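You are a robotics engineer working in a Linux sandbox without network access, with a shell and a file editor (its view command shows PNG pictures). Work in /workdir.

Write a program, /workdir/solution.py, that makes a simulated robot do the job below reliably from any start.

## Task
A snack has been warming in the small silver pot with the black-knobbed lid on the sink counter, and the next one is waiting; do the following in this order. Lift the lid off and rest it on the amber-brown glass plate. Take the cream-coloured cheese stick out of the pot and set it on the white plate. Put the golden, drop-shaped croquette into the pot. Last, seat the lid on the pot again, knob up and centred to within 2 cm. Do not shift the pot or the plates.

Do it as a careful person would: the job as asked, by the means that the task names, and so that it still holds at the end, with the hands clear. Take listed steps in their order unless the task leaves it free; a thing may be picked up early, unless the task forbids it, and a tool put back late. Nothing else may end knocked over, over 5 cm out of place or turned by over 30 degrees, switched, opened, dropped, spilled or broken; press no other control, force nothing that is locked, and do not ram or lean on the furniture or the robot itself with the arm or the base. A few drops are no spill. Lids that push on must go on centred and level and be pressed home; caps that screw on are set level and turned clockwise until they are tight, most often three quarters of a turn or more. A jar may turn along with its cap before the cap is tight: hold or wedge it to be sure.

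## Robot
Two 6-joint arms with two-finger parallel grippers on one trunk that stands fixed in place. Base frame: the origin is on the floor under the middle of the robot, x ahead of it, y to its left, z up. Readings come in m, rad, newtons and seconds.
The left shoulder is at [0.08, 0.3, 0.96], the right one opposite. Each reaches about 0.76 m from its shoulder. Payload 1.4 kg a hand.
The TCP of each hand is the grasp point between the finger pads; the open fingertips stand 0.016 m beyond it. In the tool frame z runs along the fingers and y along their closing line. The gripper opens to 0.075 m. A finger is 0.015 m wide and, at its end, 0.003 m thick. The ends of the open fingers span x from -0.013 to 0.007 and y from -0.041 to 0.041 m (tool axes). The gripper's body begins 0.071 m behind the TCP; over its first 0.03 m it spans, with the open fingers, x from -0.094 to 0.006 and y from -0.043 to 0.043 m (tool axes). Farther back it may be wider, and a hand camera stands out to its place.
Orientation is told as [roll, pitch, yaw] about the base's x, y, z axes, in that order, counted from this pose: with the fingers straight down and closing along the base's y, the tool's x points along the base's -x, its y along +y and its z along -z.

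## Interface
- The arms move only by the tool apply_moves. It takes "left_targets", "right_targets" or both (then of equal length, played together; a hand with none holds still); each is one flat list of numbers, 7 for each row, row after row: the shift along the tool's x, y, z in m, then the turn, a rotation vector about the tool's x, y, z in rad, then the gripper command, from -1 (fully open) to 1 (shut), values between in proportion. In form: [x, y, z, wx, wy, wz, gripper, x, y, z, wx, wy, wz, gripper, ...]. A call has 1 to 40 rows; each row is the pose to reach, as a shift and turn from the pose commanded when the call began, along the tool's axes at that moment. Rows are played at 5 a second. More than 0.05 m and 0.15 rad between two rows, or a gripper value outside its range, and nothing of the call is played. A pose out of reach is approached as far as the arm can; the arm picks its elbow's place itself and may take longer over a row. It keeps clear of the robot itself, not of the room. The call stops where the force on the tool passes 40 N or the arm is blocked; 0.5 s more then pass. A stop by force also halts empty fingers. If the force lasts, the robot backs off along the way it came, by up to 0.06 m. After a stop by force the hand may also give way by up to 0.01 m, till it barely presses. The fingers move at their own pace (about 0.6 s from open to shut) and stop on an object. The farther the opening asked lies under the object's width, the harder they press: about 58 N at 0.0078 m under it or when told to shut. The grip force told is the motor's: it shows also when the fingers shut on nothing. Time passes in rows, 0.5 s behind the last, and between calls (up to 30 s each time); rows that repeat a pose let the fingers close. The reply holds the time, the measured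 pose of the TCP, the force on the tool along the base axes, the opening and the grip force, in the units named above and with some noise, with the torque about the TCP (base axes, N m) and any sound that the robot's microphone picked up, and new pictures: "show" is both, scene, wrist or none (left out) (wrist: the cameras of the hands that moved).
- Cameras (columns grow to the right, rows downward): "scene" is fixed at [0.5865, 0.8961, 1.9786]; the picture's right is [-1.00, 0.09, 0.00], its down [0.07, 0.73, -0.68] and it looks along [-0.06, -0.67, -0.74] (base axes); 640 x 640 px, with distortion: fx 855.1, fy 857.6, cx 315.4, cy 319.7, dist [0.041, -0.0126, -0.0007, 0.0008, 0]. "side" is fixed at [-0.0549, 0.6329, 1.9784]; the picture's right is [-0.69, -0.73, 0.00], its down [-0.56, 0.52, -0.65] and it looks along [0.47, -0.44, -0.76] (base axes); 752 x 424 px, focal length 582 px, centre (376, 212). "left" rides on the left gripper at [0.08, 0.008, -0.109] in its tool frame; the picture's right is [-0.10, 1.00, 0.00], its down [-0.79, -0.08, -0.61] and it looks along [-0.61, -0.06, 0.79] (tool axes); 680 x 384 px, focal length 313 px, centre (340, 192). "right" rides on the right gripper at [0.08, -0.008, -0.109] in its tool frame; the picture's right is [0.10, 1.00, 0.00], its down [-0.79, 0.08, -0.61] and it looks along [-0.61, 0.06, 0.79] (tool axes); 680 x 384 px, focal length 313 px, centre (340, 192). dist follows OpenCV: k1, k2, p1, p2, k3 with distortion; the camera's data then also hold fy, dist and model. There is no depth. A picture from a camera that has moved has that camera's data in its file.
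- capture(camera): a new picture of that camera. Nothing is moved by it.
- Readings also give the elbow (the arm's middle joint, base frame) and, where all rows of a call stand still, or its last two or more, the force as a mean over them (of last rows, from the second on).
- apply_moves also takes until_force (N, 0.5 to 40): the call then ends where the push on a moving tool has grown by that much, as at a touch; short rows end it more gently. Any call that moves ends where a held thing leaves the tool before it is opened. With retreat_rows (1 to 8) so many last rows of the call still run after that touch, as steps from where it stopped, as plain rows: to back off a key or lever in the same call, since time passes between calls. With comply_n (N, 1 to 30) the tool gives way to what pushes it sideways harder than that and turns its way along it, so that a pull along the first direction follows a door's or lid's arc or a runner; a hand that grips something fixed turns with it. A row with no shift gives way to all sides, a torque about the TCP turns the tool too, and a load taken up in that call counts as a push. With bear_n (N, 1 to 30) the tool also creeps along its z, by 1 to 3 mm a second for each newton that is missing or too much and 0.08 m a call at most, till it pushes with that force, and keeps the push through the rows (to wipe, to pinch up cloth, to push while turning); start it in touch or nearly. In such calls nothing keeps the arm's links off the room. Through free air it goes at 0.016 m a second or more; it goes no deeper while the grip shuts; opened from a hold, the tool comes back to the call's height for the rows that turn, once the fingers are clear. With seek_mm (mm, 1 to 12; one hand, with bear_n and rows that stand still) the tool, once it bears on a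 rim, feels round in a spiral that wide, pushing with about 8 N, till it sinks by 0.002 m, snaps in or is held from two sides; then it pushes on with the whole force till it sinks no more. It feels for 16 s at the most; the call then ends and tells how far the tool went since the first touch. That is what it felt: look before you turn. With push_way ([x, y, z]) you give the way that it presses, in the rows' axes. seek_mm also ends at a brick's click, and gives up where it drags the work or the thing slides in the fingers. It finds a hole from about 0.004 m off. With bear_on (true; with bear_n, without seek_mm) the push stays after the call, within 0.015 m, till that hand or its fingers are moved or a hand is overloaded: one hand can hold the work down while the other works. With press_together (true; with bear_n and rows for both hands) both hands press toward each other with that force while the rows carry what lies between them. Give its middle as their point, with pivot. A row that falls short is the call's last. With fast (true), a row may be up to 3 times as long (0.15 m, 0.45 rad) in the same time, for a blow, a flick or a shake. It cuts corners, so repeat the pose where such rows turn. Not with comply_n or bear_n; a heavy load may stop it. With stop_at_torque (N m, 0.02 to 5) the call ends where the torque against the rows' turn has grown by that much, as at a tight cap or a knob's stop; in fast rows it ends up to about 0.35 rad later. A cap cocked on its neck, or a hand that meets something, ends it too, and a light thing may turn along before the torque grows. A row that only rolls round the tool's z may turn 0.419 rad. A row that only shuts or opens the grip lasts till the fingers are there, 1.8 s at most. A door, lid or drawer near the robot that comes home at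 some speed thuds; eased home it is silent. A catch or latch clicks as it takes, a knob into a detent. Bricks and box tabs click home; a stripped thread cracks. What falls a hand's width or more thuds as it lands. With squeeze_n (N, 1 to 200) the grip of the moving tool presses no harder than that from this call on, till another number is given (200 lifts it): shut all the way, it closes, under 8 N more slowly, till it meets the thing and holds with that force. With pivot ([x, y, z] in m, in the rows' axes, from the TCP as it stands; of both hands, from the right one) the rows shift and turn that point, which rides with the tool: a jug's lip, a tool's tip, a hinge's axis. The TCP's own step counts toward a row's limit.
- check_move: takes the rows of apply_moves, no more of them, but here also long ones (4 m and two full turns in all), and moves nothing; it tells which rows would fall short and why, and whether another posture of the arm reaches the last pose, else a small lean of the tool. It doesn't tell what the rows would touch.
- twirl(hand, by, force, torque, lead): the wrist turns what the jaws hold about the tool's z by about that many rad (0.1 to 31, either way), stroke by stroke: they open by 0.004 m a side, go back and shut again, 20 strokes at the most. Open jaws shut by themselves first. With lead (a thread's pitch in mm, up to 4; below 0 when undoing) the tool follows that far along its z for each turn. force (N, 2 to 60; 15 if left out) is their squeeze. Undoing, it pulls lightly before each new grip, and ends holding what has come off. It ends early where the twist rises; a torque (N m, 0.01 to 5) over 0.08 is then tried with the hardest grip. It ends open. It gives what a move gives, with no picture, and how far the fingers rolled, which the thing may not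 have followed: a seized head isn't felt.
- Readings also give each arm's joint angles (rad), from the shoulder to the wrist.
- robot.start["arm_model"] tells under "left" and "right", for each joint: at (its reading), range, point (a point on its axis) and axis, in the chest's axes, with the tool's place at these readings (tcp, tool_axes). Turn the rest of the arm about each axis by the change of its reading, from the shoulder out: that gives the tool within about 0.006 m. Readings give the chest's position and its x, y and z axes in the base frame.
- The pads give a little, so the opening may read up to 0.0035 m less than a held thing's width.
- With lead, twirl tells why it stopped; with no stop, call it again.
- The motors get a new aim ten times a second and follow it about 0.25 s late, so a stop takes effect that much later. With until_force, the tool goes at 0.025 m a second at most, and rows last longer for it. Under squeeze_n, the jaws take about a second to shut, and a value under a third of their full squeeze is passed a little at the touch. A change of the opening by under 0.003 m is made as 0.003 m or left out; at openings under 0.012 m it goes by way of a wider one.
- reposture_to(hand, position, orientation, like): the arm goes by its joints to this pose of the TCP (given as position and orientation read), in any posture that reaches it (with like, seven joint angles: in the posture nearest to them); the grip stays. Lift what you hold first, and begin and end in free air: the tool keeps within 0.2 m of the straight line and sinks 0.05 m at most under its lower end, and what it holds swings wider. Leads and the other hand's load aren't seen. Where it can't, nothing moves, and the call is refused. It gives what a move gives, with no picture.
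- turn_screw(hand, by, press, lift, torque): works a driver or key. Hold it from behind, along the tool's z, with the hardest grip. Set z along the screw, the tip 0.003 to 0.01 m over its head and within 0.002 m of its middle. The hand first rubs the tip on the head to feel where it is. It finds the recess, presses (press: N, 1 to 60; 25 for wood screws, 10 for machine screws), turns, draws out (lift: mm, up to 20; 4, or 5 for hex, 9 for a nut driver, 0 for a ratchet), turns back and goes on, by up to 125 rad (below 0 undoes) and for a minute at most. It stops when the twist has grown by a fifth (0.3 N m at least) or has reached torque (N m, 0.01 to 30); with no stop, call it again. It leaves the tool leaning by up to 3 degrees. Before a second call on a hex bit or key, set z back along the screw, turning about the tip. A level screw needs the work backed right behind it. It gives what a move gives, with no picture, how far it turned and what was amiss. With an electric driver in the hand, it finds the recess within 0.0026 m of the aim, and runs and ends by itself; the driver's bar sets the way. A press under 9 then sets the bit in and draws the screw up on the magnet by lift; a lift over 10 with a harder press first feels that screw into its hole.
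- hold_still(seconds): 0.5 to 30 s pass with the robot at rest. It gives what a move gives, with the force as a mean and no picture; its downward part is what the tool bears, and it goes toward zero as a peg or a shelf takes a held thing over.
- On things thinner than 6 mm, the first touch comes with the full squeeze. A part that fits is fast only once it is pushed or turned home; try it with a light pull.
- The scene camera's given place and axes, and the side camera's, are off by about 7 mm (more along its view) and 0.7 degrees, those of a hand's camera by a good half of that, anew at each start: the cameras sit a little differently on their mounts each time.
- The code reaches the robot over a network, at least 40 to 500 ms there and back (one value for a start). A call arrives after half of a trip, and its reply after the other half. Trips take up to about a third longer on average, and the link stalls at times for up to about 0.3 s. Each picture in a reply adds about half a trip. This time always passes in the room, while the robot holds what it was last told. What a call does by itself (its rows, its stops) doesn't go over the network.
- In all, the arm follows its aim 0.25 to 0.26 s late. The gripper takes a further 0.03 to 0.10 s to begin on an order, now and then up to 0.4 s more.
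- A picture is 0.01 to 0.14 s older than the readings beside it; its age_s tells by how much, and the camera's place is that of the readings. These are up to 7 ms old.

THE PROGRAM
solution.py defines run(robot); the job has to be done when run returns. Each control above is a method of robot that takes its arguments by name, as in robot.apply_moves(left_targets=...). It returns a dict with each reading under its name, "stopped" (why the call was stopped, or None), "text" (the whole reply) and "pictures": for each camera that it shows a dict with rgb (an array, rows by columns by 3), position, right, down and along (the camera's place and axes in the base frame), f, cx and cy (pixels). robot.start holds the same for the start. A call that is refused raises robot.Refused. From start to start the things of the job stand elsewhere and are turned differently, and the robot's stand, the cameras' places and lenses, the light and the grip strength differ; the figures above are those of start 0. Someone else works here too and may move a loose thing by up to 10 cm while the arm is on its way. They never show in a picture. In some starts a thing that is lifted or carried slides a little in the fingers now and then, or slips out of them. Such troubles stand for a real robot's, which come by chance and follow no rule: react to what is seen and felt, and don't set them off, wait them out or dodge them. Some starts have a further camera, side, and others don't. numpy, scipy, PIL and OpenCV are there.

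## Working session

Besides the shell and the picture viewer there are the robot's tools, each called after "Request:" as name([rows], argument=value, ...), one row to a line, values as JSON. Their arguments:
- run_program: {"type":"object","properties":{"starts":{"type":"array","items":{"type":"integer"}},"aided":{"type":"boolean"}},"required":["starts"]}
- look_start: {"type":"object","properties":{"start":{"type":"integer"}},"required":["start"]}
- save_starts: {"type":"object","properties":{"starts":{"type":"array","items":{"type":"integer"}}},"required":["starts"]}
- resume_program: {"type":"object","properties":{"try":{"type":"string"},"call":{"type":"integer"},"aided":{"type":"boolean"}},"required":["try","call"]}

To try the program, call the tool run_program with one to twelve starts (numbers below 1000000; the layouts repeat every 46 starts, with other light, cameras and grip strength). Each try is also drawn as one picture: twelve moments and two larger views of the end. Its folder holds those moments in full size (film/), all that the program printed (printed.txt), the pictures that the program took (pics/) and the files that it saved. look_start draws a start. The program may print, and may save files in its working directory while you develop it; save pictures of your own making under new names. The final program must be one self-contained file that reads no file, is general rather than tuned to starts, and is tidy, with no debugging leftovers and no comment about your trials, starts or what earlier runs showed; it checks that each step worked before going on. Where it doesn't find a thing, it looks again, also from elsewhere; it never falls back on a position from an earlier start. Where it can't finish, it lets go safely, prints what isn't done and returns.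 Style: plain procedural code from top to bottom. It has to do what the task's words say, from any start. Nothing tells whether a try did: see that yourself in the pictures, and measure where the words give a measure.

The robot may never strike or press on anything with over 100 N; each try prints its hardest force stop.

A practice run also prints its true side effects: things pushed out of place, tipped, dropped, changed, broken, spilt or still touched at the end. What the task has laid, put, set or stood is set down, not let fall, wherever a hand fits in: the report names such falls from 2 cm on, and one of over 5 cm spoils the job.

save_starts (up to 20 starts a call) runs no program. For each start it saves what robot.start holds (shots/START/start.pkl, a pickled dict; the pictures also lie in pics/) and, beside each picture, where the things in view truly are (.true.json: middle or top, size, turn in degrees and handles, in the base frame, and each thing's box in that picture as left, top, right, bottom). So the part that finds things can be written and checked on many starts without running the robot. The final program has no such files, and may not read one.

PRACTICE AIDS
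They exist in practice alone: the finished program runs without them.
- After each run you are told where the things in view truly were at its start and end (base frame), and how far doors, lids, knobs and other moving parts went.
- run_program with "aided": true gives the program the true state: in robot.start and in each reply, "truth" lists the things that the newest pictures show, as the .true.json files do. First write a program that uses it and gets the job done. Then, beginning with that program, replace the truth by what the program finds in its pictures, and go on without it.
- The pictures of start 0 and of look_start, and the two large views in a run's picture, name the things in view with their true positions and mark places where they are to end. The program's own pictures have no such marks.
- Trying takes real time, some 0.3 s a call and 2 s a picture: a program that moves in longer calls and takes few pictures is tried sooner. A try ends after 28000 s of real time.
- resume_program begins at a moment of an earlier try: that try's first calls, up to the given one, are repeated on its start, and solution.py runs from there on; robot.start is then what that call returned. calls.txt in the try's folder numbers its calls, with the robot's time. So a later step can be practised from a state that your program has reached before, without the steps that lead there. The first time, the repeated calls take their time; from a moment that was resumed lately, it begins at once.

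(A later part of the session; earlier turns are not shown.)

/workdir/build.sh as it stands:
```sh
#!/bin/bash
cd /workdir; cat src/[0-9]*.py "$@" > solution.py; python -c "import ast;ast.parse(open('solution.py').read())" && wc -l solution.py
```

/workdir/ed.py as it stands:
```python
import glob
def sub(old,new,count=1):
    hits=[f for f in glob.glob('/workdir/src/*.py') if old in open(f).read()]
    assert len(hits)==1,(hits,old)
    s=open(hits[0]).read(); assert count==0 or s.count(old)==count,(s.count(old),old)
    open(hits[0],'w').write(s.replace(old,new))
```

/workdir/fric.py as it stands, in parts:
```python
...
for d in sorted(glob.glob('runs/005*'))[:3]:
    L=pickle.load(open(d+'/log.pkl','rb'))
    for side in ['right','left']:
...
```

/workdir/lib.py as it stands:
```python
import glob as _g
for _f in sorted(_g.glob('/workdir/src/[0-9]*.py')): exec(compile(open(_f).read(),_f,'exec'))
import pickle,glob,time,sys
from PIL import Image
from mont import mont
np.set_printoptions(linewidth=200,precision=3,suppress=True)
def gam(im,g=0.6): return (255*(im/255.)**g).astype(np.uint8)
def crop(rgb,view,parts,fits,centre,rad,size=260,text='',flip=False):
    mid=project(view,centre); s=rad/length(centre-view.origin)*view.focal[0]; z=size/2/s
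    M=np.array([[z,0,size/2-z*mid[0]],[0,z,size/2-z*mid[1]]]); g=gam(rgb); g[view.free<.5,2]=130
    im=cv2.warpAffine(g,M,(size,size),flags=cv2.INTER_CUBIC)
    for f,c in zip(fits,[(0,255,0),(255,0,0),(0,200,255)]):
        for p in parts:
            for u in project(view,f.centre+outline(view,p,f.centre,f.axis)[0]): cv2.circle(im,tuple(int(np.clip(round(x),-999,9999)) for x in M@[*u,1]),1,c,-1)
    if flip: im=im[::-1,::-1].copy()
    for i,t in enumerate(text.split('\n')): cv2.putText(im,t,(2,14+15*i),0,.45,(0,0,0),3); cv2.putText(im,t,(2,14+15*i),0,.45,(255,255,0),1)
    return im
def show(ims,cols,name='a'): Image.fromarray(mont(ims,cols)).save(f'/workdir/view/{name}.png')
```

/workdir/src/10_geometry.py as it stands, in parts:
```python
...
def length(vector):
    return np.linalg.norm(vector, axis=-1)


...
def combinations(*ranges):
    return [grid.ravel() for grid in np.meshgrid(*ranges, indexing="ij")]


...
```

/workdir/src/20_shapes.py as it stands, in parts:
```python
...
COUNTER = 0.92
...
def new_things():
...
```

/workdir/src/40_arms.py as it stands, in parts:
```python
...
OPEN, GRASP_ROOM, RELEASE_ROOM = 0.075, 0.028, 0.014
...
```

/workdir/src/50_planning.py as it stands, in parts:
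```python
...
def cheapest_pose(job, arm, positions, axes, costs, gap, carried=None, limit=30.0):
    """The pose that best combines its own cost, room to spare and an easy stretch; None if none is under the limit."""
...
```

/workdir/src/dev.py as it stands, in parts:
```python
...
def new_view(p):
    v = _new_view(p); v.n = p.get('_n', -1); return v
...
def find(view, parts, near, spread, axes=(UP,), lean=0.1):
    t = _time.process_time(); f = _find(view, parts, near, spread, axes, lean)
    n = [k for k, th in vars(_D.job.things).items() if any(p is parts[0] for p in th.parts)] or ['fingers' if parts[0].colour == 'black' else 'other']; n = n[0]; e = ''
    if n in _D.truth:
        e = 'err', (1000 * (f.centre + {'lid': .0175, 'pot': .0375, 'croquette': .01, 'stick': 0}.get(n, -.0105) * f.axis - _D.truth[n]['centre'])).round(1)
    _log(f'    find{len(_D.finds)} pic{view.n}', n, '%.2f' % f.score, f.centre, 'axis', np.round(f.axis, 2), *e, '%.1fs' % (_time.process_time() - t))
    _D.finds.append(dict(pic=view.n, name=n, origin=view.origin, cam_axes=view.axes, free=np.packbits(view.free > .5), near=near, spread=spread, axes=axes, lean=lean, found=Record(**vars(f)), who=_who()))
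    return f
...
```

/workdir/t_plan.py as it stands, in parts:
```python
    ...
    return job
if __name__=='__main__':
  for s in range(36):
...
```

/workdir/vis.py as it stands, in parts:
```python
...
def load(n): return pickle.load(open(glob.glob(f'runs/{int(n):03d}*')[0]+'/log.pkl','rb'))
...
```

```bash
cd /workdir && python - <<'E'
from ed import sub
sub("OPEN, GRASP_ROOM, RELEASE_ROOM = 0.075, 0.028, 0.014","OPEN, GRASP_ROOM, RELEASE_ROOM = 0.075, 0.02, 0.01\n# The point of the tool that is brought to the middle of what it grips.\nPINCH = np.array([-0.001, 0.0, 0.006])")
sub("grasp = cheapest_pose(job, arm, positions, axes, costs, thing.width + GRASP_ROOM)","positions = thing.centre + grip_at * thing.axis - axes @ PINCH\n            grasp = cheapest_pose(job, arm, positions, axes, costs, thing.width + GRASP_ROOM)")
sub("        positions = np.tile(thing.centre + grip_at * thing.axis, (len(swerves), 1))\n","")
sub("thing.centre + grasp.grip_at * thing.axis, grasp.axes)","thing.centre + grasp.grip_at * thing.axis - grasp.axes @ PINCH, grasp.axes)")
sub("""    room = points[..., 2] - COUNTER
""","""    points[:, :len(centres), 2] += 0.004 * (centres[:, 2] > -0.01)  # the fingertips may come close to a floor
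    room = points[..., 2] - COUNTER
""")
sub("grips=[0.0]","grips=[0.0, 0.004]")
sub("combinations(steps, steps, [0])","combinations(steps, steps, target.falls)")
sub("spots = spots[length(spots) <= target.leeway]","spots = spots[length(spots[:, :2]) <= target.leeway]")
sub("+ spots[:, None, None]\n","+ spots[:, None, None] * [1, 1, 0]\n")
sub("(costs + (length(spots)[:, None] / 0.028) ** 2)","(costs + length(spots / [0.028, 0.028, 0.008])[:, None] ** 2)")
sub("leeway=0.032,","leeway=0.032, falls=[0, 0.005, 0.01],")
sub("leeway=0.04)","leeway=0.04, falls=[0, 0.004])")
E
python t_plan.py
```

```text
 0 r p60/60 c 0.7/ 0.0 r10/25 off 0 t 0 | l p60/60 c 4.9/ 1.6 r 4/49 off30 t 0 | l p52/52 c 0.8/ 3.4 r10/ 7 off32 t 0 | r p60/60 c 0.7/ 0.0 r10/33 off 0 t 0 13.6s
 1 r p48/48 c 0.4/ 0.0 r10/40 off 0 t 0 | l p48/48 c 1.5/ 0.7 r 9/59 off20 t 0 | r p44/44 c 0.5/ 3.0 r 9/ 6 off24 t 0 | r p48/48 c 0.4/ 0.0 r10/48 off 0 t 0 13.1s
 2 r p48/48 c 0.4/ 0.0 r10/40 off 0 t 0 | l p48/48 c 1.5/ 0.1 r 9/60 off10 t 0 | r p40/40 c 0.6/ 2.0 r10/10 off32 t 0 | r p44/44 c 0.4/ 0.0 r10/49 off 0 t 0 11.0s
 3 r p28/28 c 0.3/ 0.0 r10/40 off 0 t 0 | r p52/52 c 1.1/ 0.0 r10/60 off 0 t 0 | r p12/10 c 0.4/ 0.2 r10/11 off 0 t 2 | r p28/28 c 0.3/ 0.0 r10/44 off 0 t 0 3.1s
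 4 r p48/48 c 0.4/ 0.0 r10/40 off 0 t 0 | l p44/44 c 1.2/ 0.1 r 9/60 off 0 t 0 | r p44/40 c 0.6/ 1.9 r10/ 8 off24 t 4 | r p44/44 c 0.4/ 0.0 r10/49 off 0 t 0 8.7s
 5 r p60/60 c 0.7/ 0.0 r10/25 off 0 t 0 | l p60/60 c 4.4/ 1.2 r 5/49 off30 t 0 | l p36/60 c 0.5/ 8.1 r10/ 4 off32 t24 | r p60/60 c 0.7/ 0.0 r10/30 off 0 t 0 10.1s
 6 r p56/56 c 0.6/ 0.0 r10/35 off 0 t 0 | l p48/48 c 1.5/ 0.0 r 9/60 off 0 t 0 | l p52/52 c 0.8/ 3.4 r10/ 7 off32 t 0 | r p56/56 c 0.6/ 0.0 r10/38 off 0 t 0 12.7s
 7 r p48/48 c 0.4/ 0.0 r10/40 off 0 t 0 | l p52/52 c 2.5/ 0.1 r 7/26 off10 t 0 | r p48/40 c 0.7/ 2.1 r10/ 8 off24 t 8 | r p44/44 c 0.4/ 0.0 r10/49 off 0 t 0 14.2s
 8 r p44/44 c 0.4/ 0.0 r10/40 off 0 t 0 | l p44/44 c 1.5/ 0.1 r 9/60 off10 t 0 | r p36/36 c 0.8/ 1.3 r 9/ 9 off24 t 0 | r p40/40 c 0.3/ 0.0 r10/48 off 0 t 0 7.6s
 9 r p48/48 c 0.4/ 0.0 r10/40 off 0 t 0 | l p48/48 c 1.9/ 0.0 r 8/60 off 0 t 0 | l p40/50 c 0.6/ 3.3 r10/ 8 off32 t10 | r p44/44 c 0.4/ 0.0 r10/35 off 0 t 0 11.5s
10 r p28/28 c 0.3/ 0.0 r10/40 off 0 t 0 | l p44/44 c 1.0/ 0.0 r10/60 off 0 t 0 | r p44/15 c 0.5/ 1.1 r 9/12 off 0 t29 | r p28/28 c 0.3/ 0.0 r10/47 off 0 t 0 13.1s
11 r p48/48 c 0.5/ 0.0 r10/40 off 0 t 0 | l p48/48 c 1.9/ 0.0 r 8/60 off 0 t 0 | l p52/52 c 0.8/ 3.7 r10/ 7 off32 t 0 | r p48/48 c 0.4/ 0.0 r10/38 off 0 t 0 15.0s
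12 r p48/48 c 0.4/ 0.0 r10/40 off 0 t 0 | l p48/48 c 2.0/ 0.0 r 9/60 off 0 t 0 | r p36/36 c 0.5/ 2.9 r10/ 8 off 8 t 0 | r p44/44 c 0.4/ 0.0 r10/35 off 0 t 0 13.9s
13 r p56/56 c 0.6/ 0.0 r10/35 off 0 t 0 | l p48/48 c 1.5/ 0.1 r 9/32 off10 t 0 | l p44/40 c 0.6/ 1.9 r10/ 8 off24 t 4 | r p56/56 c 0.6/ 0.0 r10/41 off 0 t 0 6.3s
14 r p44/44 c 0.4/ 0.0 r10/40 off 0 t 0 | r p72/75 c 7.6/ 5.0 r 4/17 off40 t 3 | r p32/30 c 0.5/ 1.6 r10/ 9 off 8 t 2 | r p44/44 c 0.4/ 0.0 r10/39 off 0 t 0 6.4s
15 r p48/48 c 0.4/ 0.0 r10/40 off 0 t 0 | l p60/60 c 4.7/ 1.2 r 4/48 off30 t 0 | r p44/44 c 0.5/ 3.6 r 9/ 6 off25 t 0 | r p48/48 c 0.4/ 0.0 r10/45 off 0 t 0 12.8s
16 l p36/36 c 0.3/ 0.0 r10/40 off 0 t 0 | l p36/36 c 0.9/ 0.0 r10/60 off 0 t 0 | l p12/10 c 0.4/ 0.2 r10/11 off 0 t 2 | l p36/36 c 0.3/ 0.0 r10/44 off 0 t 0 1.1s
17 r p44/44 c 0.4/ 0.0 r10/40 off 0 t 0 | l p56/56 c 3.7/ 0.5 r 5/56 off20 t 0 | r p32/32 c 0.5/ 1.1 r10/11 off16 t 0 | r p40/40 c 0.3/ 0.0 r10/41 off 0 t 0 5.6s
18 r p36/36 c 0.3/ 0.0 r10/40 off 0 t 0 | l p40/40 c 1.0/ 0.1 r10/60 off10 t 0 | r p24/24 c 0.6/ 0.2 r10/11 off 8 t 0 | r p32/32 c 0.3/ 0.0 r10/44 off 0 t 0 3.3s
19 r p44/44 c 0.4/ 0.0 r10/40 off 0 t 0 | l p60/60 c 4.7/ 0.7 r 5/46 off20 t 0 | r p52/40 c 2.5/ 2.3 r10/10 off32 t12 | r p44/44 c 0.4/ 0.0 r10/49 off 0 t 0 15.3s
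20 r p56/56 c 0.6/ 0.0 r10/35 off 0 t 0 | l p44/44 c 1.5/ 0.0 r 9/60 off 0 t 0 | l p40/50 c 0.6/ 3.3 r10/ 8 off32 t10 | r p56/56 c 0.6/ 0.0 r10/36 off 0 t 0 12.0s
21 r p40/40 c 0.3/ 0.0 r10/40 off 0 t 0 | l p48/48 c 1.5/ 0.0 r 9/60 off 0 t 0 | r p32/32 c 0.5/ 0.9 r10/11 off16 t 0 | r p40/40 c 0.3/ 0.0 r10/41 off 0 t 0 7.2s
22 r p56/56 c 0.7/ 0.0 r10/35 off 0 t 0 | l p48/48 c 1.5/ 0.0 r 9/45 off 0 t 0 | l p52/52 c 0.8/ 4.0 r10/ 7 off32 t 0 | r p56/56 c 0.6/ 0.0 r10/36 off 0 t 0 13.8s
23 r p64/64 c 0.8/ 0.0 r10/15 off 0 t 0 | l p60/60 c 4.4/ 1.9 r 5/23 off30 t 0 | l p44/44 c 0.5/ 4.6 r 9/ 6 off25 t 0 | r p64/64 c 0.8/ 0.0 r10/42 off 0 t 0 13.0s
24 r p36/36 c 0.3/ 0.0 r10/40 off 0 t 0 | l p44/44 c 1.2/ 0.1 r 9/60 off10 t 0 | l p32/32 c 0.5/ 0.8 r10/11 off16 t 0 | r p36/36 c 0.3/ 0.0 r10/36 off 0 t 0 3.5s
25 r p32/32 c 0.3/ 0.0 r10/40 off 0 t 0 | l p44/44 c 1.5/ 0.0 r 8/60 off 0 t 0 | l p24/24 c 0.5/ 0.2 r10/11 off 8 t 0 | r p28/28 c 0.3/ 0.0 r10/42 off 0 t 0 3.0s
26 r p52/52 c 0.5/ 0.0 r10/41 off 0 t 0 | l p52/52 c 2.4/ 0.5 r 7/59 off20 t 0 | l p44/45 c 0.6/ 2.3 r10/ 9 off32 t 1 | r p52/52 c 0.5/ 0.0 r10/38 off 0 t 0 8.9s
27 r p52/52 c 0.5/ 0.0 r10/41 off 0 t 0 | l p60/60 c 4.8/ 0.1 r 4/46 off10 t 0 | r p52/45 c 1.8/ 3.3 r 8/ 6 off24 t 7 | r p52/52 c 0.5/ 0.0 r10/47 off 0 t 0 11.7s
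28 r p48/48 c 0.5/ 0.0 r10/40 off 0 t 0 | l p40/40 c 1.0/ 0.0 r10/60 off 0 t 0 | l p40/40 c 0.6/ 1.6 r10/10 off32 t 0 | r p48/48 c 0.4/ 0.0 r10/43 off 0 t 0 4.3s
29 r p48/48 c 0.4/ 0.0 r10/40 off 0 t 0 | l p48/48 c 1.9/ 0.1 r 8/60 off10 t 0 | l p44/45 c 0.5/ 3.1 r 9/ 6 off24 t 1 | r p48/48 c 0.4/ 0.0 r10/41 off 0 t 0 10.1s
30 l p48/48 c 0.4/ 0.1 r10/40 off 0 t 0 | l p36/36 c 0.9/ 0.0 r10/60 off 0 t 0 | l p16/16 c 0.6/ 0.0 r10/12 off 0 t 0 | l p48/48 c 0.5/ 0.0 r10/45 off 0 t 0 1.0s
31 r p64/64 c 0.8/ 0.0 r10/14 off 0 t 0 | NONE                                   | NONE                                   | r p64/64 c 0.8/ 0.0 r10/18 off 0 t 0 6.0s
32 r p44/44 c 0.4/ 0.0 r10/40 off 0 t 0 | l p48/48 c 1.5/ 0.1 r 9/60 off10 t 0 | r p44/40 c 0.6/ 1.9 r10/ 8 off24 t 4 | r p44/44 c 0.4/ 0.0 r10/49 off 0 t 0 9.1s
33 r p56/56 c 0.6/ 0.0 r10/35 off 0 t 0 | l p64/64 c 7.6/ 0.0 r 2/36 off 0 t 0 | NONE                                   | r p56/56 c 0.6/ 0.0 r10/32 off 0 t 0 13.3s
34 r p52/52 c 0.5/ 0.0 r10/41 off 0 t 0 | l p48/48 c 1.5/ 0.0 r 9/60 off 0 t 0 | r p44/44 c 0.5/ 3.0 r 9/ 6 off24 t 0 | r p48/48 c 0.4/ 0.0 r10/48 off 0 t 0 12.4s
35 r p52/52 c 0.5/ 0.0 r10/41 off 0 t 0 | l p52/52 c 2.4/ 0.0 r 7/22 off 0 t 0 | l p52/52 c 0.8/ 3.3 r10/ 7 off32 t 0 | r p52/52 c 0.5/ 0.0 r10/38 off 0 t 0 13.8s
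```

```bash
cd /workdir && ./build.sh src/dev.py
```

```text
882 solution.py
```

Request:
run_program(starts=[1,4,13], aided=true)

```text
start 1: the program ran to its end; ended at 110 s after 71 calls; force stops 0; side effects: none; picture: runs/006_start1/film.png
truly, at the start (base frame, m): small pot lid middle [0.582, -0.037, 1.022], turned -89.0 degrees; side plate middle [0.542, -0.275, 0.932], turned 177.0 degrees; curd cheese stick middle [0.581, -0.013, 0.961], turned -89.0 degrees; side plate middle [0.695, 0.309, 0.934], turned -57.0 degrees; chicken croquette middle [0.489, 0.148, 0.948], turned 137.0 degrees; small pot middle [0.581, -0.033, 0.958], turned 1.0 degrees; steel beaker middle [0.624, -0.208, 0.604], turned -89.0 degrees
truly, at the end (base frame, m): small pot lid middle [0.553, -0.169, 0.961], turned -97.0 degrees; side plate middle [0.541, -0.275, 0.932], turned 177.0 degrees; curd cheese stick middle [0.581, -0.013, 0.961], turned -89.0 degrees; side plate middle [0.695, 0.309, 0.934], turned -57.0 degrees; chicken croquette middle [0.489, 0.148, 0.948], turned 137.0 degrees; small pot middle [0.581, -0.033, 0.958], turned 1.0 degrees; drinking glass middle [0.795, -0.237, 0.97], turned -89.0 degrees; drinking glass middle [0.797, -0.353, 0.97], turned -89.0 degrees; glass tray middle [0.816, -0.294, 0.93], turned -89.0 degrees; drinking glass middle [0.861, -0.294, 0.97], turned -89.0 degrees; spoon middle [0.942, -0.001, 1.011], turned 0.0 degrees; cutlery holder middle [0.941, 0.018, 1.002], turned -89.0 degrees; spoon middle [0.954, 0.037, 1.013], turned 17.0 degrees; fork middle [0.974, 0.002, 1.016], turned 1.0 degrees
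line 855, in play
    try: _play(job, arm, positions, axes, **o)
         ~~~~~^^^^^^^^^^^^^^^^^^^^^^^^^^^^^^^^
  File "solution.py", line 449, in play
    raise RuntimeError(f"the {arm.side} hand stopped short: {reply['stopped'] or 'out of reach'}")
RuntimeError: the right hand stopped short: stopped in row 12 (right hand): the held thing left the tool; the commanded pose is now the measured one

start 4: the program ran to its end; ended at 125 s after 74 calls; force stops 0; side effects: none; picture: runs/006_start4/film.png
truly, at the start (base frame, m): small pot lid middle [0.554, -0.012, 1.022], turned -86.0 degrees; side plate middle [0.542, -0.273, 0.932], turned 122.0 degrees; curd cheese stick middle [0.552, 0.011, 0.961], turned -86.0 degrees; side plate middle [0.653, 0.26, 0.934], turned 100.0 degrees; chicken croquette middle [0.443, 0.172, 0.948], turned 117.0 degrees; small pot middle [0.553, -0.009, 0.958], turned 4.0 degrees; steel beaker middle [0.606, -0.181, 0.604], turned -86.0 degrees
truly, at the end (base frame, m): small pot lid middle [0.543, -0.263, 0.955], turned -107.0 degrees; side plate middle [0.542, -0.273, 0.932], turned 122.0 degrees; curd cheese stick middle [0.552, 0.011, 0.961], turned -86.0 degrees; side plate middle [0.653, 0.26, 0.934], turned 100.0 degrees; chicken croquette middle [0.443, 0.172, 0.948], turned 117.0 degrees; small pot middle [0.553, -0.009, 0.958], turned 4.0 degrees; drinking glass middle [0.778, -0.2, 0.97], turned -86.0 degrees; drinking glass middle [0.786, -0.316, 0.97], turned -86.0 degrees; glass tray middle [0.802, -0.257, 0.93], turned -86.0 degrees; drinking glass middle [0.847, -0.254, 0.97], turned -86.0 degrees; spoon middle [0.911, 0.043, 1.011], turned 3.0 degrees
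 line 855, in play
    try: _play(job, arm, positions, axes, **o)
         ~~~~~^^^^^^^^^^^^^^^^^^^^^^^^^^^^^^^^
  File "solution.py", line 449, in play
    raise RuntimeError(f"the {arm.side} hand stopped short: {reply['stopped'] or 'out of reach'}")
RuntimeError: the right hand stopped short: stopped in row 9 (right hand): the held thing left the tool; the commanded pose is now the measured one

start 13: the program ran to its end; ended at 104 s after 80 calls; force stops 0; side effects: none; picture: runs/006_start13/film.png
truly, at the start (base frame, m): small pot lid middle [0.573, 0.041, 1.022], turned -89.0 degrees; side plate middle [0.561, -0.244, 0.932], turned 108.0 degrees; curd cheese stick middle [0.573, 0.064, 0.961], turned -89.0 degrees; side plate middle [0.673, 0.248, 0.934], turned -175.0 degrees; chicken croquette middle [0.483, 0.28, 0.948], turned -149.0 degrees; small pot middle [0.573, 0.044, 0.958], turned 1.0 degrees
truly, at the end (base frame, m): small pot lid middle [0.57, 0.038, 1.022], turned -84.0 degrees; side plate middle [0.561, -0.244, 0.932], turned 108.0 degrees; curd cheese stick middle [0.573, 0.065, 0.961], turned -89.0 degrees; side plate middle [0.673, 0.248, 0.934], turned -175.0 degrees; chicken croquette middle [0.483, 0.28, 0.948], turned -149.0 degrees; small pot middle [0.573, 0.044, 0.958], turned 1.0 degrees
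```

```bash
cd /workdir && cat runs/006_start13/log.txt | cut -c1-170 | grep -v " pic[0-9]* \(left\|right\|scene\|side\)"
```

```text
      TRUE lid [0.573, 0.041, 1.022] tilt 7 yaw -89.0 [[0.573, 0.038, 1.039]]
      TRUE amber [0.561, -0.244, 0.932] tilt 0 yaw 108.0 
      TRUE stick [0.573, 0.064, 0.961] tilt 0 yaw -89.0 
      TRUE white [0.673, 0.248, 0.934] tilt 0 yaw -175.0 
      TRUE croquette [0.483, 0.28, 0.948] tilt 0 yaw -149.0 
      TRUE pot [0.573, 0.044, 0.958] tilt 0 yaw 1.0 
#1 t=2 l raise_over_counter 8 at [0.3068 0.2967 1.0462] pitch 17 miss [-0.6 -1.  -3.8] lead [0. 0. 0.] F [0.8, 0.2, -0.6] gap 0.075 0.0
#2 t=4 l raise_over_counter 5 at [0.2612 0.2991 1.1002] pitch 32 miss [ 1.2 -0.9  0.2] lead [0. 0. 0.] F [1.3, -1.8, 0.7] gap 0.075 0.1
#3 t=6 r raise_over_counter 8 at [ 0.3082 -0.2994  1.0472] pitch 17 miss [ 1.4  0.9 -2.8] lead [0. 0. 0.] F [0.5, 0.5, -1.4] gap 0.075 0.1
#4 t=8 r raise_over_counter 5 at [ 0.2618 -0.2992  1.1009] pitch 32 miss [1.8 0.8 0.9] lead [0. 0. 0.] F [1.8, -1.1, 2.7] gap 0.075 0.1
    find0 pic0 lid 0.71 [0.5762 0.0396 0.9991] axis [-0.   -0.12  0.99] err [ 3.1 -3.4 -5.5] 1.7s
    find1 pic1 lid 0.63 [0.5711 0.0433 1.013 ] axis [ 0.01 -0.09  1.  ] err [-1.8  0.7  8.4] 2.2s
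    find2 pic0 amber 0.63 [ 0.5663 -0.2365  0.9447] axis [0.   0.01 1.  ] err [5.2 7.4 2.2] 0.7s
    find3 pic1 amber 0.81 [ 0.5607 -0.239   0.9455] axis [ 0.   -0.01  1.  ] err [-0.3  5.1  3. ] 0.9s
    find4 pic0 white 0.83 [0.6764 0.2579 0.9581] axis [-0.02  0.02  1.  ] err [ 3.6  9.7 13.6] 0.9s
    find5 pic1 white 0.76 [0.6646 0.2334 0.9652] axis [ 0.   -0.01  1.  ] err [ -8.4 -14.4  20.7] 1.1s
    find6 pic0 croquette 0.81 [0.4914 0.2914 0.9557] axis [0.   0.01 1.  ] err [ 8.4 11.5 17.7] 1.9s
    find7 pic1 croquette 0.91 [0.4839 0.3043 0.9298] axis [0. 0. 1.] err [ 0.9 24.3 -8.2] 1.2s
    plan lid -> amber plate right cost 0.6 pitch 56 grip 0.036 handles 0 0.0s
#7 t=21 r inspect/travel 10 at [ 0.4565 -0.2443  1.0529] pitch 29 miss [-3.4 -2.5  0.3] lead [0. 0. 0.] F [-5.0, -1.6, -4.0] gap 0.075 0.0
    find8 pic2 fingers 0.67 [ 0.0056  0.0033 -0.0098] axis [0. 0. 1.] 0.1s
    find9 pic2 amber 0.70 [ 0.564  -0.2421  0.944 ] axis [-0.04 -0.    1.  ] err [3.5 1.9 1.5] 0.1s
    twist right [-0.   0.5  0. ]
#9 t=24 r inspect/travel 10 at [ 0.4457 -0.035   1.12  ] pitch 39 miss [ 0.4 -1.3  3.3] lead [0. 0. 0.] F [-6.1, -4.2, -5.8] gap 0.075 0.0
    find10 pic3 fingers 0.59 [ 0.0057  0.0034 -0.0094] axis [0. 0. 1.] 0.1s
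    find11 pic3 lid 0.55 [0.5775 0.0507 1.009 ] axis [-0.02 -0.13  0.99] err [4.2 7.4 4.3] 0.3s
    twist right [ 0.   1.1 -0. ]
    plan lid -> amber plate right cost 1.0 pitch 56 grip 0.036 handles 0 0.0s
#11 t=26 r pick/travel 6 at [0.5334 0.0185 1.0816] pitch 57 miss [-3.5 -0.3  9.2] lead [0. 0. 0.] F [2.3, 3.0, 3.9] gap 0.0521 0.1
    find12 pic4 lid 0.59 [0.5763 0.0475 1.0094] axis [-0.01 -0.14  0.99] err [3.1 4.  4.7] 0.2s
#13 t=28 r pick/shift_straight 7 at [0.5694 0.0396 1.0533] pitch 57 miss [-1.8  0.2  5.7] lead [0. 0. 0.] F [-7.5, -4.7, -3.3] gap 0.0521 0.1
#14 t=29 r pick/settle 1 at [0.5713 0.0397 1.0462] pitch 56 miss [ 0.1  0.3 -1.4] lead [ 1.5 -0.1 -4.5] F [-7.4, -4.9, -3.2] gap 0.0521 0.1
#15 t=30 r pick/settle 1 at [0.5708 0.0397 1.0478] pitch 56 miss [-0.4  0.3  0.2] lead [ 1.4 -0.4 -3.4] F [-7.6, -4.2, -4.3] gap 0.0521 0.1
    find13 pic5 lid 0.52 [0.5758 0.0475 1.0101] axis [ 0.   -0.13  0.99] err [2.8 4.2 5.5] 0.2s
#17 t=31 r pick/shift_straight 2 at [0.5712 0.0402 1.0489] pitch 56 miss [0.1 0.5 0.5] lead [0. 0. 0.] F [-3.7, -2.0, -2.5] gap 0.0521 0.1
#18 t=34 r pick/set_opening 7 at [0.5714 0.0408 1.0484] pitch 56 miss [0.3 1.1 0. ] lead [0. 0. 0.] F [2.0, 2.1, 1.1] gap 0.0325 40.6
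#20 t=38 r place/travel 20 at [ 0.5561 -0.2394  0.9972] pitch 50 miss [ -1.7   2.6 -10.5] lead [0. 0. 0.] F [4.3, 1.3, -0.5] gap 0.0325 40.0
      TRUE lid [0.557, -0.239, 0.974] tilt 2 yaw -112.0 [[0.558, -0.239, 0.991]]
      TRUE stick [0.572, 0.064, 0.961] tilt 0 yaw -89.0 
    find14 pic7 lid 0.48 [ 0.5595 -0.2389  0.9582] axis [ 0.01 -0.    1.  ] err [ 2.7 -0.   1.7] 0.2s
#24 t=40 r place/shift_straight 5 at [ 0.556  -0.2409  0.9831] pitch 50 miss [-2.7  1.5  3.4] lead [0. 0. 0.] F [-0.4, 0.4, 2.0] gap 0.0325 40.5
#25 t=41 r place/settle 1 at [ 0.5584 -0.2429  0.9789] pitch 51 miss [-0.3 -0.5 -0.8] lead [ 2.2 -1.2 -2.7] F [-1.5, 0.3, 1.7] gap 0.0325 39.8
      TRUE lid [0.56, -0.242, 0.956] tilt 2 yaw -112.0 [[0.56, -0.242, 0.974]]
#27 t=42 r place/set_opening 3 at [ 0.5594 -0.2426  0.9799] pitch 51 miss [ 0.7 -0.2  0.2] lead [ 2.2 -1.2 -2.7] F [-0.4, -0.9, 2.2] gap 0.0426 0.1
#28 t=45 r place/shift_straight 8 at [ 0.5234 -0.2461  1.0061] pitch 51 miss [ 3.4  0.3 -3.1] lead [0. 0. 0.] F [2.8, 0.0, -0.1] gap 0.0426 0.1
      TRUE lid [0.56, -0.242, 0.955] tilt 1 yaw -112.0 [[0.56, -0.243, 0.972]]
    find15 pic11 lid 0.67 [ 0.5619 -0.242   0.9388] axis [ 0.   -0.01  1.  ] err [ 1.9 -0.3  1.3] 0.2s
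#30 t=48 r inspect/travel 11 at [ 0.4747 -0.0129  1.0783] pitch 38 miss [ 0.2 -2.9  3.4] lead [0. 0. 0.] F [-5.9, -5.4, -4.4] gap 0.0745 0.1
    find16 pic12 fingers 0.62 [ 0.0057  0.0034 -0.0085] axis [0. 0. 1.] 0.1s
    find17 pic12 pot 0.56 [0.5678 0.0453 0.9279] axis [0.03 0.01 1.  ] err [-4.1  1.8  7.4] 0.2s
    twist right [ 0.   1.6 -0. ]
#32 t=50 r travel 5 at [ 0.4236 -0.0464  1.125 ] pitch 34 miss [ 4.5  0.1 -6.4] lead [0. 0. 0.] F [-4.3, -4.8, -7.4] gap 0.0745 0.1
    find18 pic13 fingers 0.64 [ 0.0056  0.0034 -0.0083] axis [0. 0. 1.] 0.1s
#34 t=52 r travel 6 at [ 0.4862 -0.001   1.0682] pitch 44 miss [-1.6 -1.3  6.8] lead [0. 0. 0.] F [-0.9, -1.3, 0.9] gap 0.0745 0.0
    find19 pic14 fingers 0.51 [ 0.0023  0.0034 -0.013 ] axis [-0.  0.  1.] 0.1s
#36 t=53 r travel 3 at [ 0.4681 -0.0132  1.0548] pitch 49 miss [ 1.5  0.9 -2.4] lead [0. 0. 0.] F [3.9, 2.4, 2.1] gap 0.0745 0.1
    find20 pic15 fingers 0.67 [ 0.0053  0.0034 -0.009 ] axis [0. 0. 1.] 0.1s
#38 t=57 r park/travel 15 at [ 0.2623 -0.3002  1.098 ] pitch 31 miss [ 2.3 -0.2 -2. ] lead [0. 0. 0.] F [0.5, -0.6, -3.5] gap 0.0745 0.0
#39 t=60 l inspect/travel 13 at [0.4701 0.0868 1.0945] pitch 32 miss [0.8 1.5 2.5] lead [0. 0. 0.] F [-5.6, 3.7, -5.0] gap 0.075 0.1
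    find21 pic16 fingers 0.65 [ 0.0028 -0.0069 -0.002 ] axis [ 0. -0.  1.] 0.1s
    find22 pic16 pot 0.60 [0.5745 0.0343 0.9371] axis [-0.02  0.01  1.  ] err [ 0.9 -9.2 16.6] 0.2s
    twist left [-0.   3.8  0. ]
#41 t=62 l travel 2 at [0.4725 0.0798 1.088 ] pitch 31 miss [ 0.7  0.8 -4.7] lead [0. 0. 0.] F [8.6, -3.8, 5.9] gap 0.075 0.1
    find23 pic17 fingers 0.64 [ 0.0029 -0.0069 -0.0019] axis [ 0. -0.  1.] 0.1s
#43 t=63 l travel 4 at [0.4992 0.0662 1.05  ] pitch 40 miss [ 0.1  1.3 -5.1] lead [0. 0. 0.] F [5.4, -3.2, 3.3] gap 0.075 0.1
    find24 pic18 fingers 0.64 [ 0.0025 -0.0069 -0.0024] axis [ 0. -0.  1.] 0.1s
#45 t=65 l travel 4 at [0.4539 0.0894 1.0455] pitch 52 miss [-0.3  1.2 -3.4] lead [0. 0. 0.] F [6.0, -3.2, 2.9] gap 0.075 0.1
    find25 pic19 fingers 0.69 [ 0.0027 -0.0069 -0.002 ] axis [ 0. -0.  1.] 0.1s
#47 t=68 l park/travel 12 at [0.2621 0.2988 1.0982] pitch 32 miss [ 2.1 -1.2 -1.8] lead [0. 0. 0.] F [0.7, -2.1, -1.9] gap 0.075 0.1
#50 t=72 r inspect/travel 15 at [ 0.464  -0.0185  1.0833] pitch 35 miss [ 0.4 -2.4  1.9] lead [0. 0. 0.] F [-6.5, -5.7, -5.5] gap 0.0745 0.0
    find26 pic22 fingers 0.64 [ 0.0055  0.0034 -0.0085] axis [0. 0. 1.] 0.1s
    find27 pic22 pot 0.64 [0.5685 0.0455 0.9237] axis [0.01 0.01 1.  ] err [-4.3  1.8  3.2] 0.2s
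    twist right [ 0.   1.8 -0. ]
    plan lid -> pot right cost 0.6 pitch 52 grip 0.036 handles 0 0.0s
#52 t=75 r pick/travel 11 at [ 0.5181 -0.2459  1.0045] pitch 51 miss [ 0.6  1.8 -4. ] lead [0. 0. 0.] F [1.9, 1.2, -0.3] gap 0.0517 0.1
    find28 pic23 lid 0.64 [ 0.5603 -0.243   0.9377] axis [ 0.01 -0.01  1.  ] err [ 0.6 -1.3  0.1] 0.2s
#54 t=78 r pick/shift_straight 8 at [ 0.5508 -0.2437  0.9759] pitch 52 miss [-4.7  0.5 -0.6] lead [0. 0. 0.] F [-3.8, -0.5, -0.6] gap 0.0517 0.1
#55 t=78 r pick/settle 1 at [ 0.5558 -0.2443  0.9773] pitch 52 miss [ 0.3 -0.2  0.8] lead [ 3.8 -0.4  0.5] F [-8.1, -0.3, -1.7] gap 0.0517 0.1
    find29 pic24 lid 0.52 [ 0.5609 -0.2423  0.9375] axis [ 0.03 -0.01  1.  ] err [ 1.4 -0.5  0. ] 0.2s
#57 t=80 r pick/shift_straight 2 at [ 0.5555 -0.2434  0.9775] pitch 52 miss [-1.1 -0.1  1.1] lead [0. 0. 0.] F [-0.5, 0.0, -0.6] gap 0.0517 0.1
#58 t=80 r pick/settle 1 at [ 0.5556 -0.2436  0.9773] pitch 52 miss [-1.  -0.3  0.9] lead [ 0.9  0.1 -0.9] F [-5.0, -0.1, 1.1] gap 0.0517 0.0
#59 t=81 r pick/settle 1 at [ 0.5556 -0.2432  0.9771] pitch 52 miss [-1.   0.1  0.7] lead [ 1.7  0.3 -1.6] F [-1.6, 0.3, 0.3] gap 0.0517 0.0
#60 t=82 r pick/settle 1 at [ 0.5562 -0.2436  0.9746] pitch 52 miss [-0.4 -0.3 -1.8] lead [ 2.5  0.2 -2.2] F [-5.3, -1.3, -0.3] gap 0.0517 0.1
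#61 t=83 r pick/settle 1 at [ 0.5568 -0.243   0.9757] pitch 52 miss [ 0.2  0.3 -0.7] lead [ 2.8  0.5 -0.7] F [-4.4, -0.9, -0.7] gap 0.0517 0.1
#62 t=85 r pick/set_opening 7 at [ 0.5572 -0.2438  0.9764] pitch 52 miss [ 0.6 -0.5  0. ] lead [ 2.8  0.5 -0.7] F [-1.9, 0.2, -0.5] gap 0.0325 40.4
      TRUE lid [0.56, -0.244, 0.955] tilt 1 yaw -112.0 [[0.56, -0.244, 0.972]]
#64 t=90 r place/travel 22 at [0.5636 0.0388 1.0601] pitch 53 miss [-0.5 -3.1 -4.6] lead [0. 0. 0.] F [7.1, 3.9, 3.6] gap 0.0325 40.4
      TRUE lid [0.567, 0.035, 1.034] tilt 1 yaw -84.0 [[0.567, 0.036, 1.051]]
    find30 pic26 lid 0.50 [0.567  0.0409 1.0215] axis [-0.01  0.01  1.  ] err [-0.2  6.   5. ] 0.2s
#68 t=92 r place/shift_straight 5 at [0.5681 0.0432 1.0447] pitch 54 miss [3.3 0.4 8.3] lead [0. 0. 0.] F [5.4, 3.7, 2.9] gap 0.0325 40.7
#69 t=93 r place/settle 1 at [0.5673 0.0438 1.0439] pitch 54 miss [2.4 1.  7.5] lead [-2.6 -0.3 -6.7] F [6.2, 3.2, 4.0] gap 0.0325 40.4
#70 t=94 r place/settle 1 at [0.5665 0.0433 1.043 ] pitch 54 miss [1.7 0.5 6.6] lead [ -4.5  -1.1 -12.7] F [-10.0, -7.1, -4.1] gap 0.0325 40.6
#71 t=95 r place/settle 1 at [0.567  0.043  1.0432] pitch 54 miss [2.2 0.2 6.8] lead [ -5.8  -1.4 -18. ] F [1.1, 0.6, 2.4] gap 0.0325 40.4
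      TRUE lid [0.57, 0.04, 1.019] tilt 0 yaw -84.0 [[0.57, 0.04, 1.036]]
      TRUE stick [0.573, 0.065, 0.96] tilt 0 yaw -89.0 
#73 t=96 r place/set_opening 3 at [0.5646 0.0415 1.0372] pitch 53 miss [-0.2 -1.3  0.8] lead [ -5.8  -1.4 -18. ] F [-4.4, -1.4, 0.1] gap 0.0426 0.5
#74 t=98 r place/shift_straight 9 at [0.5366 0.0222 1.0598] pitch 52 miss [ 4.2  2.  -5.1] lead [0. 0. 0.] F [6.8, 4.4, 2.7] gap 0.0426 0.1
      TRUE lid [0.57, 0.038, 1.022] tilt 3 yaw -84.0 [[0.57, 0.037, 1.039]]
      TRUE stick [0.573, 0.065, 0.961] tilt 0 yaw -89.0 
    find31 pic30 lid 0.48 [0.5701 0.0444 1.0087] axis [-0.01 -0.06  1.  ] err [-0.   5.3  4.1] 0.2s
#76 t=100 r inspect/travel 5 at [ 0.4558 -0.0251  1.108 ] pitch 38 miss [ 2.2 -0.1 -3.5] lead [0. 0. 0.] F [-3.5, -3.4, -5.3] gap 0.0745 0.0
    find32 pic31 fingers 0.50 [ 0.0022  0.0034 -0.0128] axis [-0.  0.  1.] 0.1s
    find33 pic31 lid 0.47 [0.5697 0.0433 1.0047] axis [-0.01 -0.06  1.  ] err [-0.4  4.2  0.2] 0.2s
    twist right [0.  2.2 0. ]
#78 t=104 r park/travel 14 at [ 0.2622 -0.3     1.1023] pitch 32 miss [ 2.1 -0.   2.3] lead [0. 0. 0.] F [1.8, 2.5, 4.8] gap 0.0745 0.1
```

View /workdir/runs/006_start1/film.png

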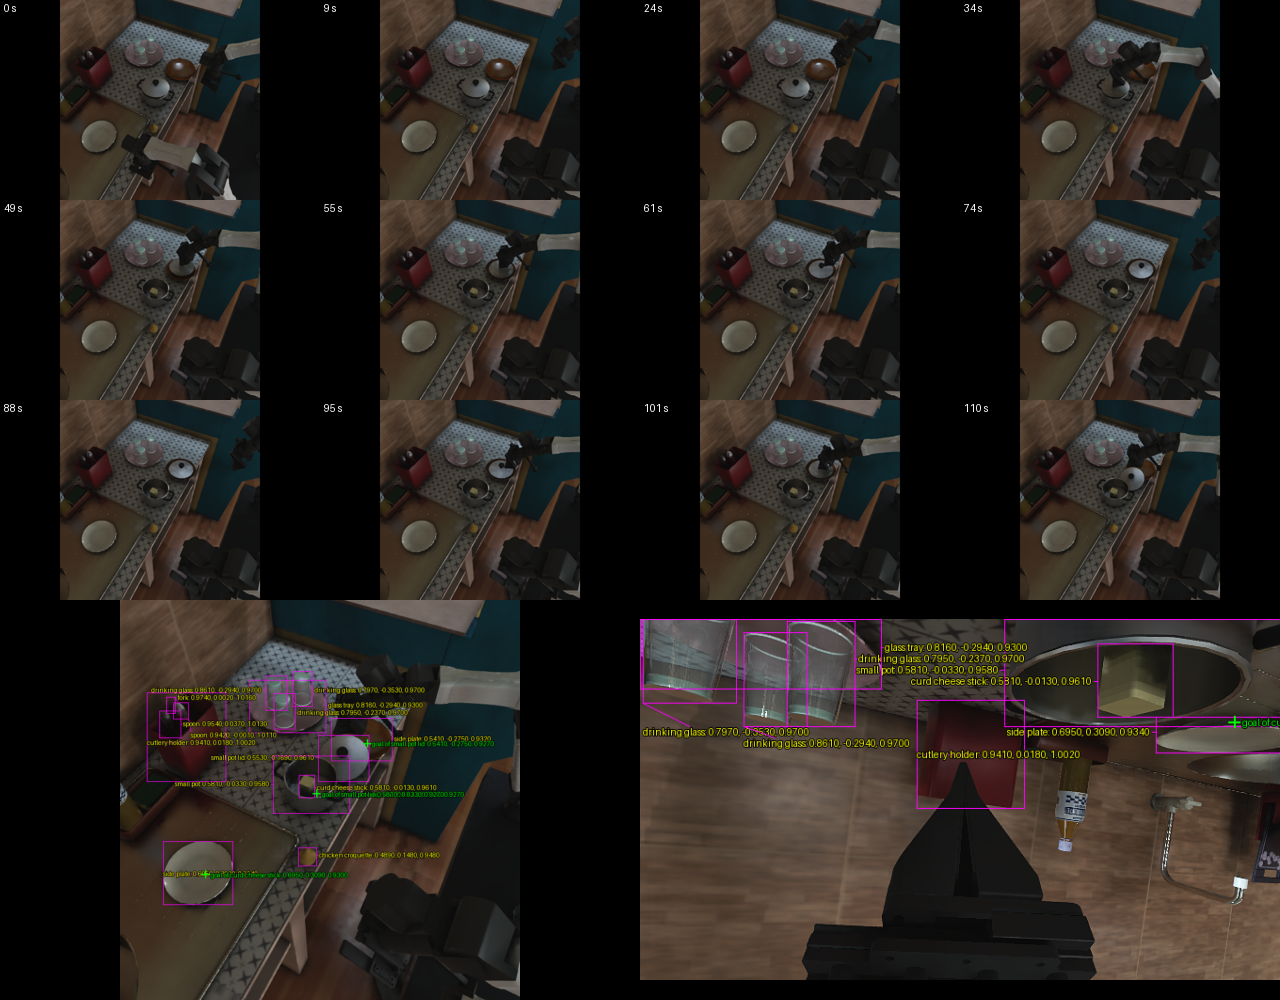

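```bash
cd /workdir
for s in 1 4; do grep -E "TRUE lid|set_opening|place/travel|!!|find.* lid" runs/006_start$s/log.txt | cut -c1-200; echo; done
cat > pics.py <<'E'
from lib import *
def loadrun(r):
    D=pickle.load(open(glob.glob(f'runs/{r}')[0]+'/log.pkl','rb'))
    for p in D['pics']: p['pic']['rgb']=cv2.imdecode(p['pic']['rgb'],1)
    return D
def view_of(D,f):
    v=new_view(D['pics'][f['pic']]['pic']); v.origin,v.axes=f['origin'],f['cam_axes']; v.free=np.float32(np.unpackbits(f['free'])[:v.free.size].reshape(v.free.shape)); return v
if __name__=='__main__':
    ims=[]
    for a in sys.argv[1:]:
        if '_' in a: D=loadrun(a); continue
        if a[0]=='f':
            f=D['finds'][int(a[1:])]; th=getattr(new_things(),f['name']); p=D['pics'][f['pic']]
            ims.append(crop(p['pic']['rgb'],view_of(D,f),th.parts,[f['found']],f['found'].centre,.075 if f['name'] in('stick','croquette') else .125,400,f"{a} {f['name']} {f['found'].score:.2f}",p['camera'] in('left','right'))); continue
        p=D['pics'][int(a)]; im=gam(p['pic']['rgb'],.7)
        if p['camera'] in('left','right'): im=im[::-1,::-1].copy()
        cv2.putText(im,a+' '+p['camera'],(4,18),0,.6,(255,255,0),2); ims.append(im)
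    show(ims,min(len(ims),3 if ims[0].shape[1]>500 else 5))
E
python pics.py 006_start13 4 6 7 12 14 16 18 19 26
```

```text
      TRUE lid [0.582, -0.037, 1.022] tilt 7 yaw -89.0 [[0.582, -0.039, 1.039]]
    find0 pic0 lid 0.72 [ 0.6009 -0.0397  0.9938] axis [ 0.01 -0.09  1.  ] err [ 19.1  -4.4 -10.8] 1.8s
    find1 pic1 lid 0.66 [ 0.5789 -0.0329  1.0056] axis [-0.01 -0.1   1.  ] err [-3.2  2.3  1. ] 2.8s
    find11 pic3 lid 0.62 [ 0.5863 -0.0318  1.0043] axis [-0.   -0.15  0.99] err [ 4.2  2.5 -0.4] 0.2s
    find12 pic4 lid 0.55 [ 0.5878 -0.0322  1.0049] axis [-0.   -0.16  0.99] err [5.7 2.1 0.2] 0.2s
    find13 pic5 lid 0.55 [ 0.5858 -0.0327  1.005 ] axis [-0.01 -0.15  0.99] err [3.7 1.7 0.3] 0.2s
#23 t=44 r pick/set_opening 7 at [ 0.5805 -0.0404  1.0453] pitch 48 miss [-0.4 -0.1  1.4] lead [-0.2  0.3  4.7] F [1.2, 1.1, 0.9] gap 0.0323 38.3
#25 t=49 r place/travel 18 at [ 0.5371 -0.2736  1.003 ] pitch 43 miss [-2.2  1.8 -6.4] lead [0. 0. 0.] F [5.3, 1.5, 1.7] gap 0.0323 38.6
      TRUE lid [0.537, -0.273, 0.981] tilt 3 yaw -105.0 [[0.538, -0.273, 0.998]]
    find14 pic7 lid 0.61 [ 0.5409 -0.2731  0.9619] axis [ 0.03 -0.01  1.  ] err [ 4.4 -0.3 -1.6] 0.2s
      TRUE lid [0.54, -0.275, 0.958] tilt 1 yaw -105.0 [[0.54, -0.275, 0.976]]
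#36 t=59 r place/set_opening 3 at [ 0.5392 -0.2755  0.9808] pitch 44 miss [-0.   0.1 -0.4] lead [ 2.4 -1.4  9.8] F [3.7, 0.3, -0.3] gap 0.0423 0.0
      TRUE lid [0.54, -0.276, 0.955] tilt 1 yaw -105.0 [[0.54, -0.276, 0.972]]
    find15 pic11 lid 0.38 [ 0.5483 -0.276   0.9362] axis [-0.09  0.01  1.  ] err [ 6.7  0.2 -1.4] 0.2s
    find28 pic23 lid 0.70 [ 0.5452 -0.2762  0.935 ] axis [ 0.02 -0.02  1.  ] err [ 5.5 -0.5 -2.5] 0.2s
    find29 pic24 lid 0.56 [ 0.5442 -0.2756  0.9351] axis [ 0.02 -0.02  1.  ] err [ 4.5  0.1 -2.4] 0.2s
#69 t=105 r pick/set_opening 7 at [ 0.5398 -0.2764  0.9742] pitch 52 miss [0.3 0.1 0.2] lead [-0.8 -0.4 -2. ] F [2.1, -0.1, 1.1] gap 0.0323 38.9
   !! stopped in row 12 (right hand): the held thing left the tool; the commanded pose is now the measured one ['stopped in row 12 (right hand): the held thing left the tool; the commanded pose is now
#71 t=110 r place/travel 20 at [ 0.5599 -0.1417  1.0774] pitch 53 miss [0. 0. 0.] lead [0. 0. 0.] F [-0.4, 0.1, 0.3] gap 0.0 39.1

      TRUE lid [0.554, -0.012, 1.022] tilt 7 yaw -86.0 [[0.554, -0.015, 1.039]]
    find0 pic0 lid 0.65 [0.5326 0.0071 1.0045] axis [ 0.   -0.12  0.99] err [-21.4  17.1  -0.1] 2.2s
    find1 pic1 lid 0.72 [ 0.5639 -0.0193  0.9793] axis [ 0.   -0.09  1.  ] err [  9.9  -8.8 -25.3] 1.9s
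    find11 pic3 lid 0.66 [ 0.5605 -0.0087  1.0043] axis [-0.04 -0.08  1.  ] err [ 5.9  1.9 -0.3] 0.2s
    find12 pic4 lid 0.56 [ 0.5614 -0.0101  1.0039] axis [-0.03 -0.08  1.  ] err [ 6.8  0.6 -0.7] 0.2s
    find13 pic5 lid 0.52 [ 0.5585 -0.0072  1.0033] axis [-0.04 -0.08  1.  ] err [ 3.8  3.4 -1.3] 0.2s
#22 t=45 r pick/set_opening 7 at [ 0.5527 -0.0127  1.0475] pitch 48 miss [ 0.  -0.1  5.1] lead [-0.8  0.7  7.8] F [5.4, 3.1, 2.3] gap 0.0324 39.7
      TRUE lid [0.554, -0.013, 1.022] tilt 7 yaw -86.0 [[0.554, -0.015, 1.039]]
#24 t=50 r place/travel 19 at [ 0.5368 -0.2753  1.004 ] pitch 43 miss [-3.  -0.2 -9.5] lead [0. 0. 0.] F [0.8, 0.9, -1.6] gap 0.0324 39.9
      TRUE lid [0.537, -0.274, 0.98] tilt 5 yaw -110.0 [[0.538, -0.275, 0.997]]
    find14 pic7 lid 0.49 [ 0.5399 -0.275   0.9599] axis [ 0.03 -0.    1.  ] err [ 3.3 -1.1 -2.6] 0.2s
      TRUE lid [0.54, -0.274, 0.96] tilt 4 yaw -110.0 [[0.541, -0.276, 0.977]]
#32 t=59 r place/set_opening 3 at [ 0.5413 -0.2749  0.9843] pitch 44 miss [1.3 0.2 0.1] lead [ 3.2 -1.4  0.9] F [1.9, -0.1, 1.1] gap 0.0424 0.0
      TRUE lid [0.54, -0.273, 0.955] tilt 1 yaw -110.0 [[0.541, -0.273, 0.972]]
    find15 pic11 lid 0.46 [ 0.545  -0.2768  0.9349] axis [0.   0.07 1.  ] err [ 5.  -2.6 -2.6] 0.2s
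    find28 pic23 lid 0.59 [ 0.5446 -0.2772  0.9346] axis [0.01 0.07 1.  ] err [ 4.7 -2.9 -2.9] 0.2s
    find29 pic24 lid 0.55 [ 0.5437 -0.2745  0.934 ] axis [0.   0.07 1.  ] err [ 3.7 -0.4 -3.5] 0.2s
#72 t=120 r pick/set_opening 7 at [ 0.5386 -0.2725  0.9735] pitch 44 miss [-0.3 -0.1 -0.1] lead [0.9 1.2 7. ] F [-2.1, -0.1, -0.3] gap 0.0324 39.3
      TRUE lid [0.54, -0.275, 0.955] tilt 1 yaw -110.0 [[0.541, -0.274, 0.972]]
   !! stopped in row 9 (right hand): the held thing left the tool; the commanded pose is now the measured one ['stopped in row 9 (right hand): the held thing left the tool; the commanded pose is now t
#74 t=124 r place/travel 21 at [ 0.5432 -0.1989  1.054 ] pitch 45 miss [0. 0. 0.] lead [0. 0. 0.] F [-3.3, -0.1, -3.3] gap 0.0 39.5
```

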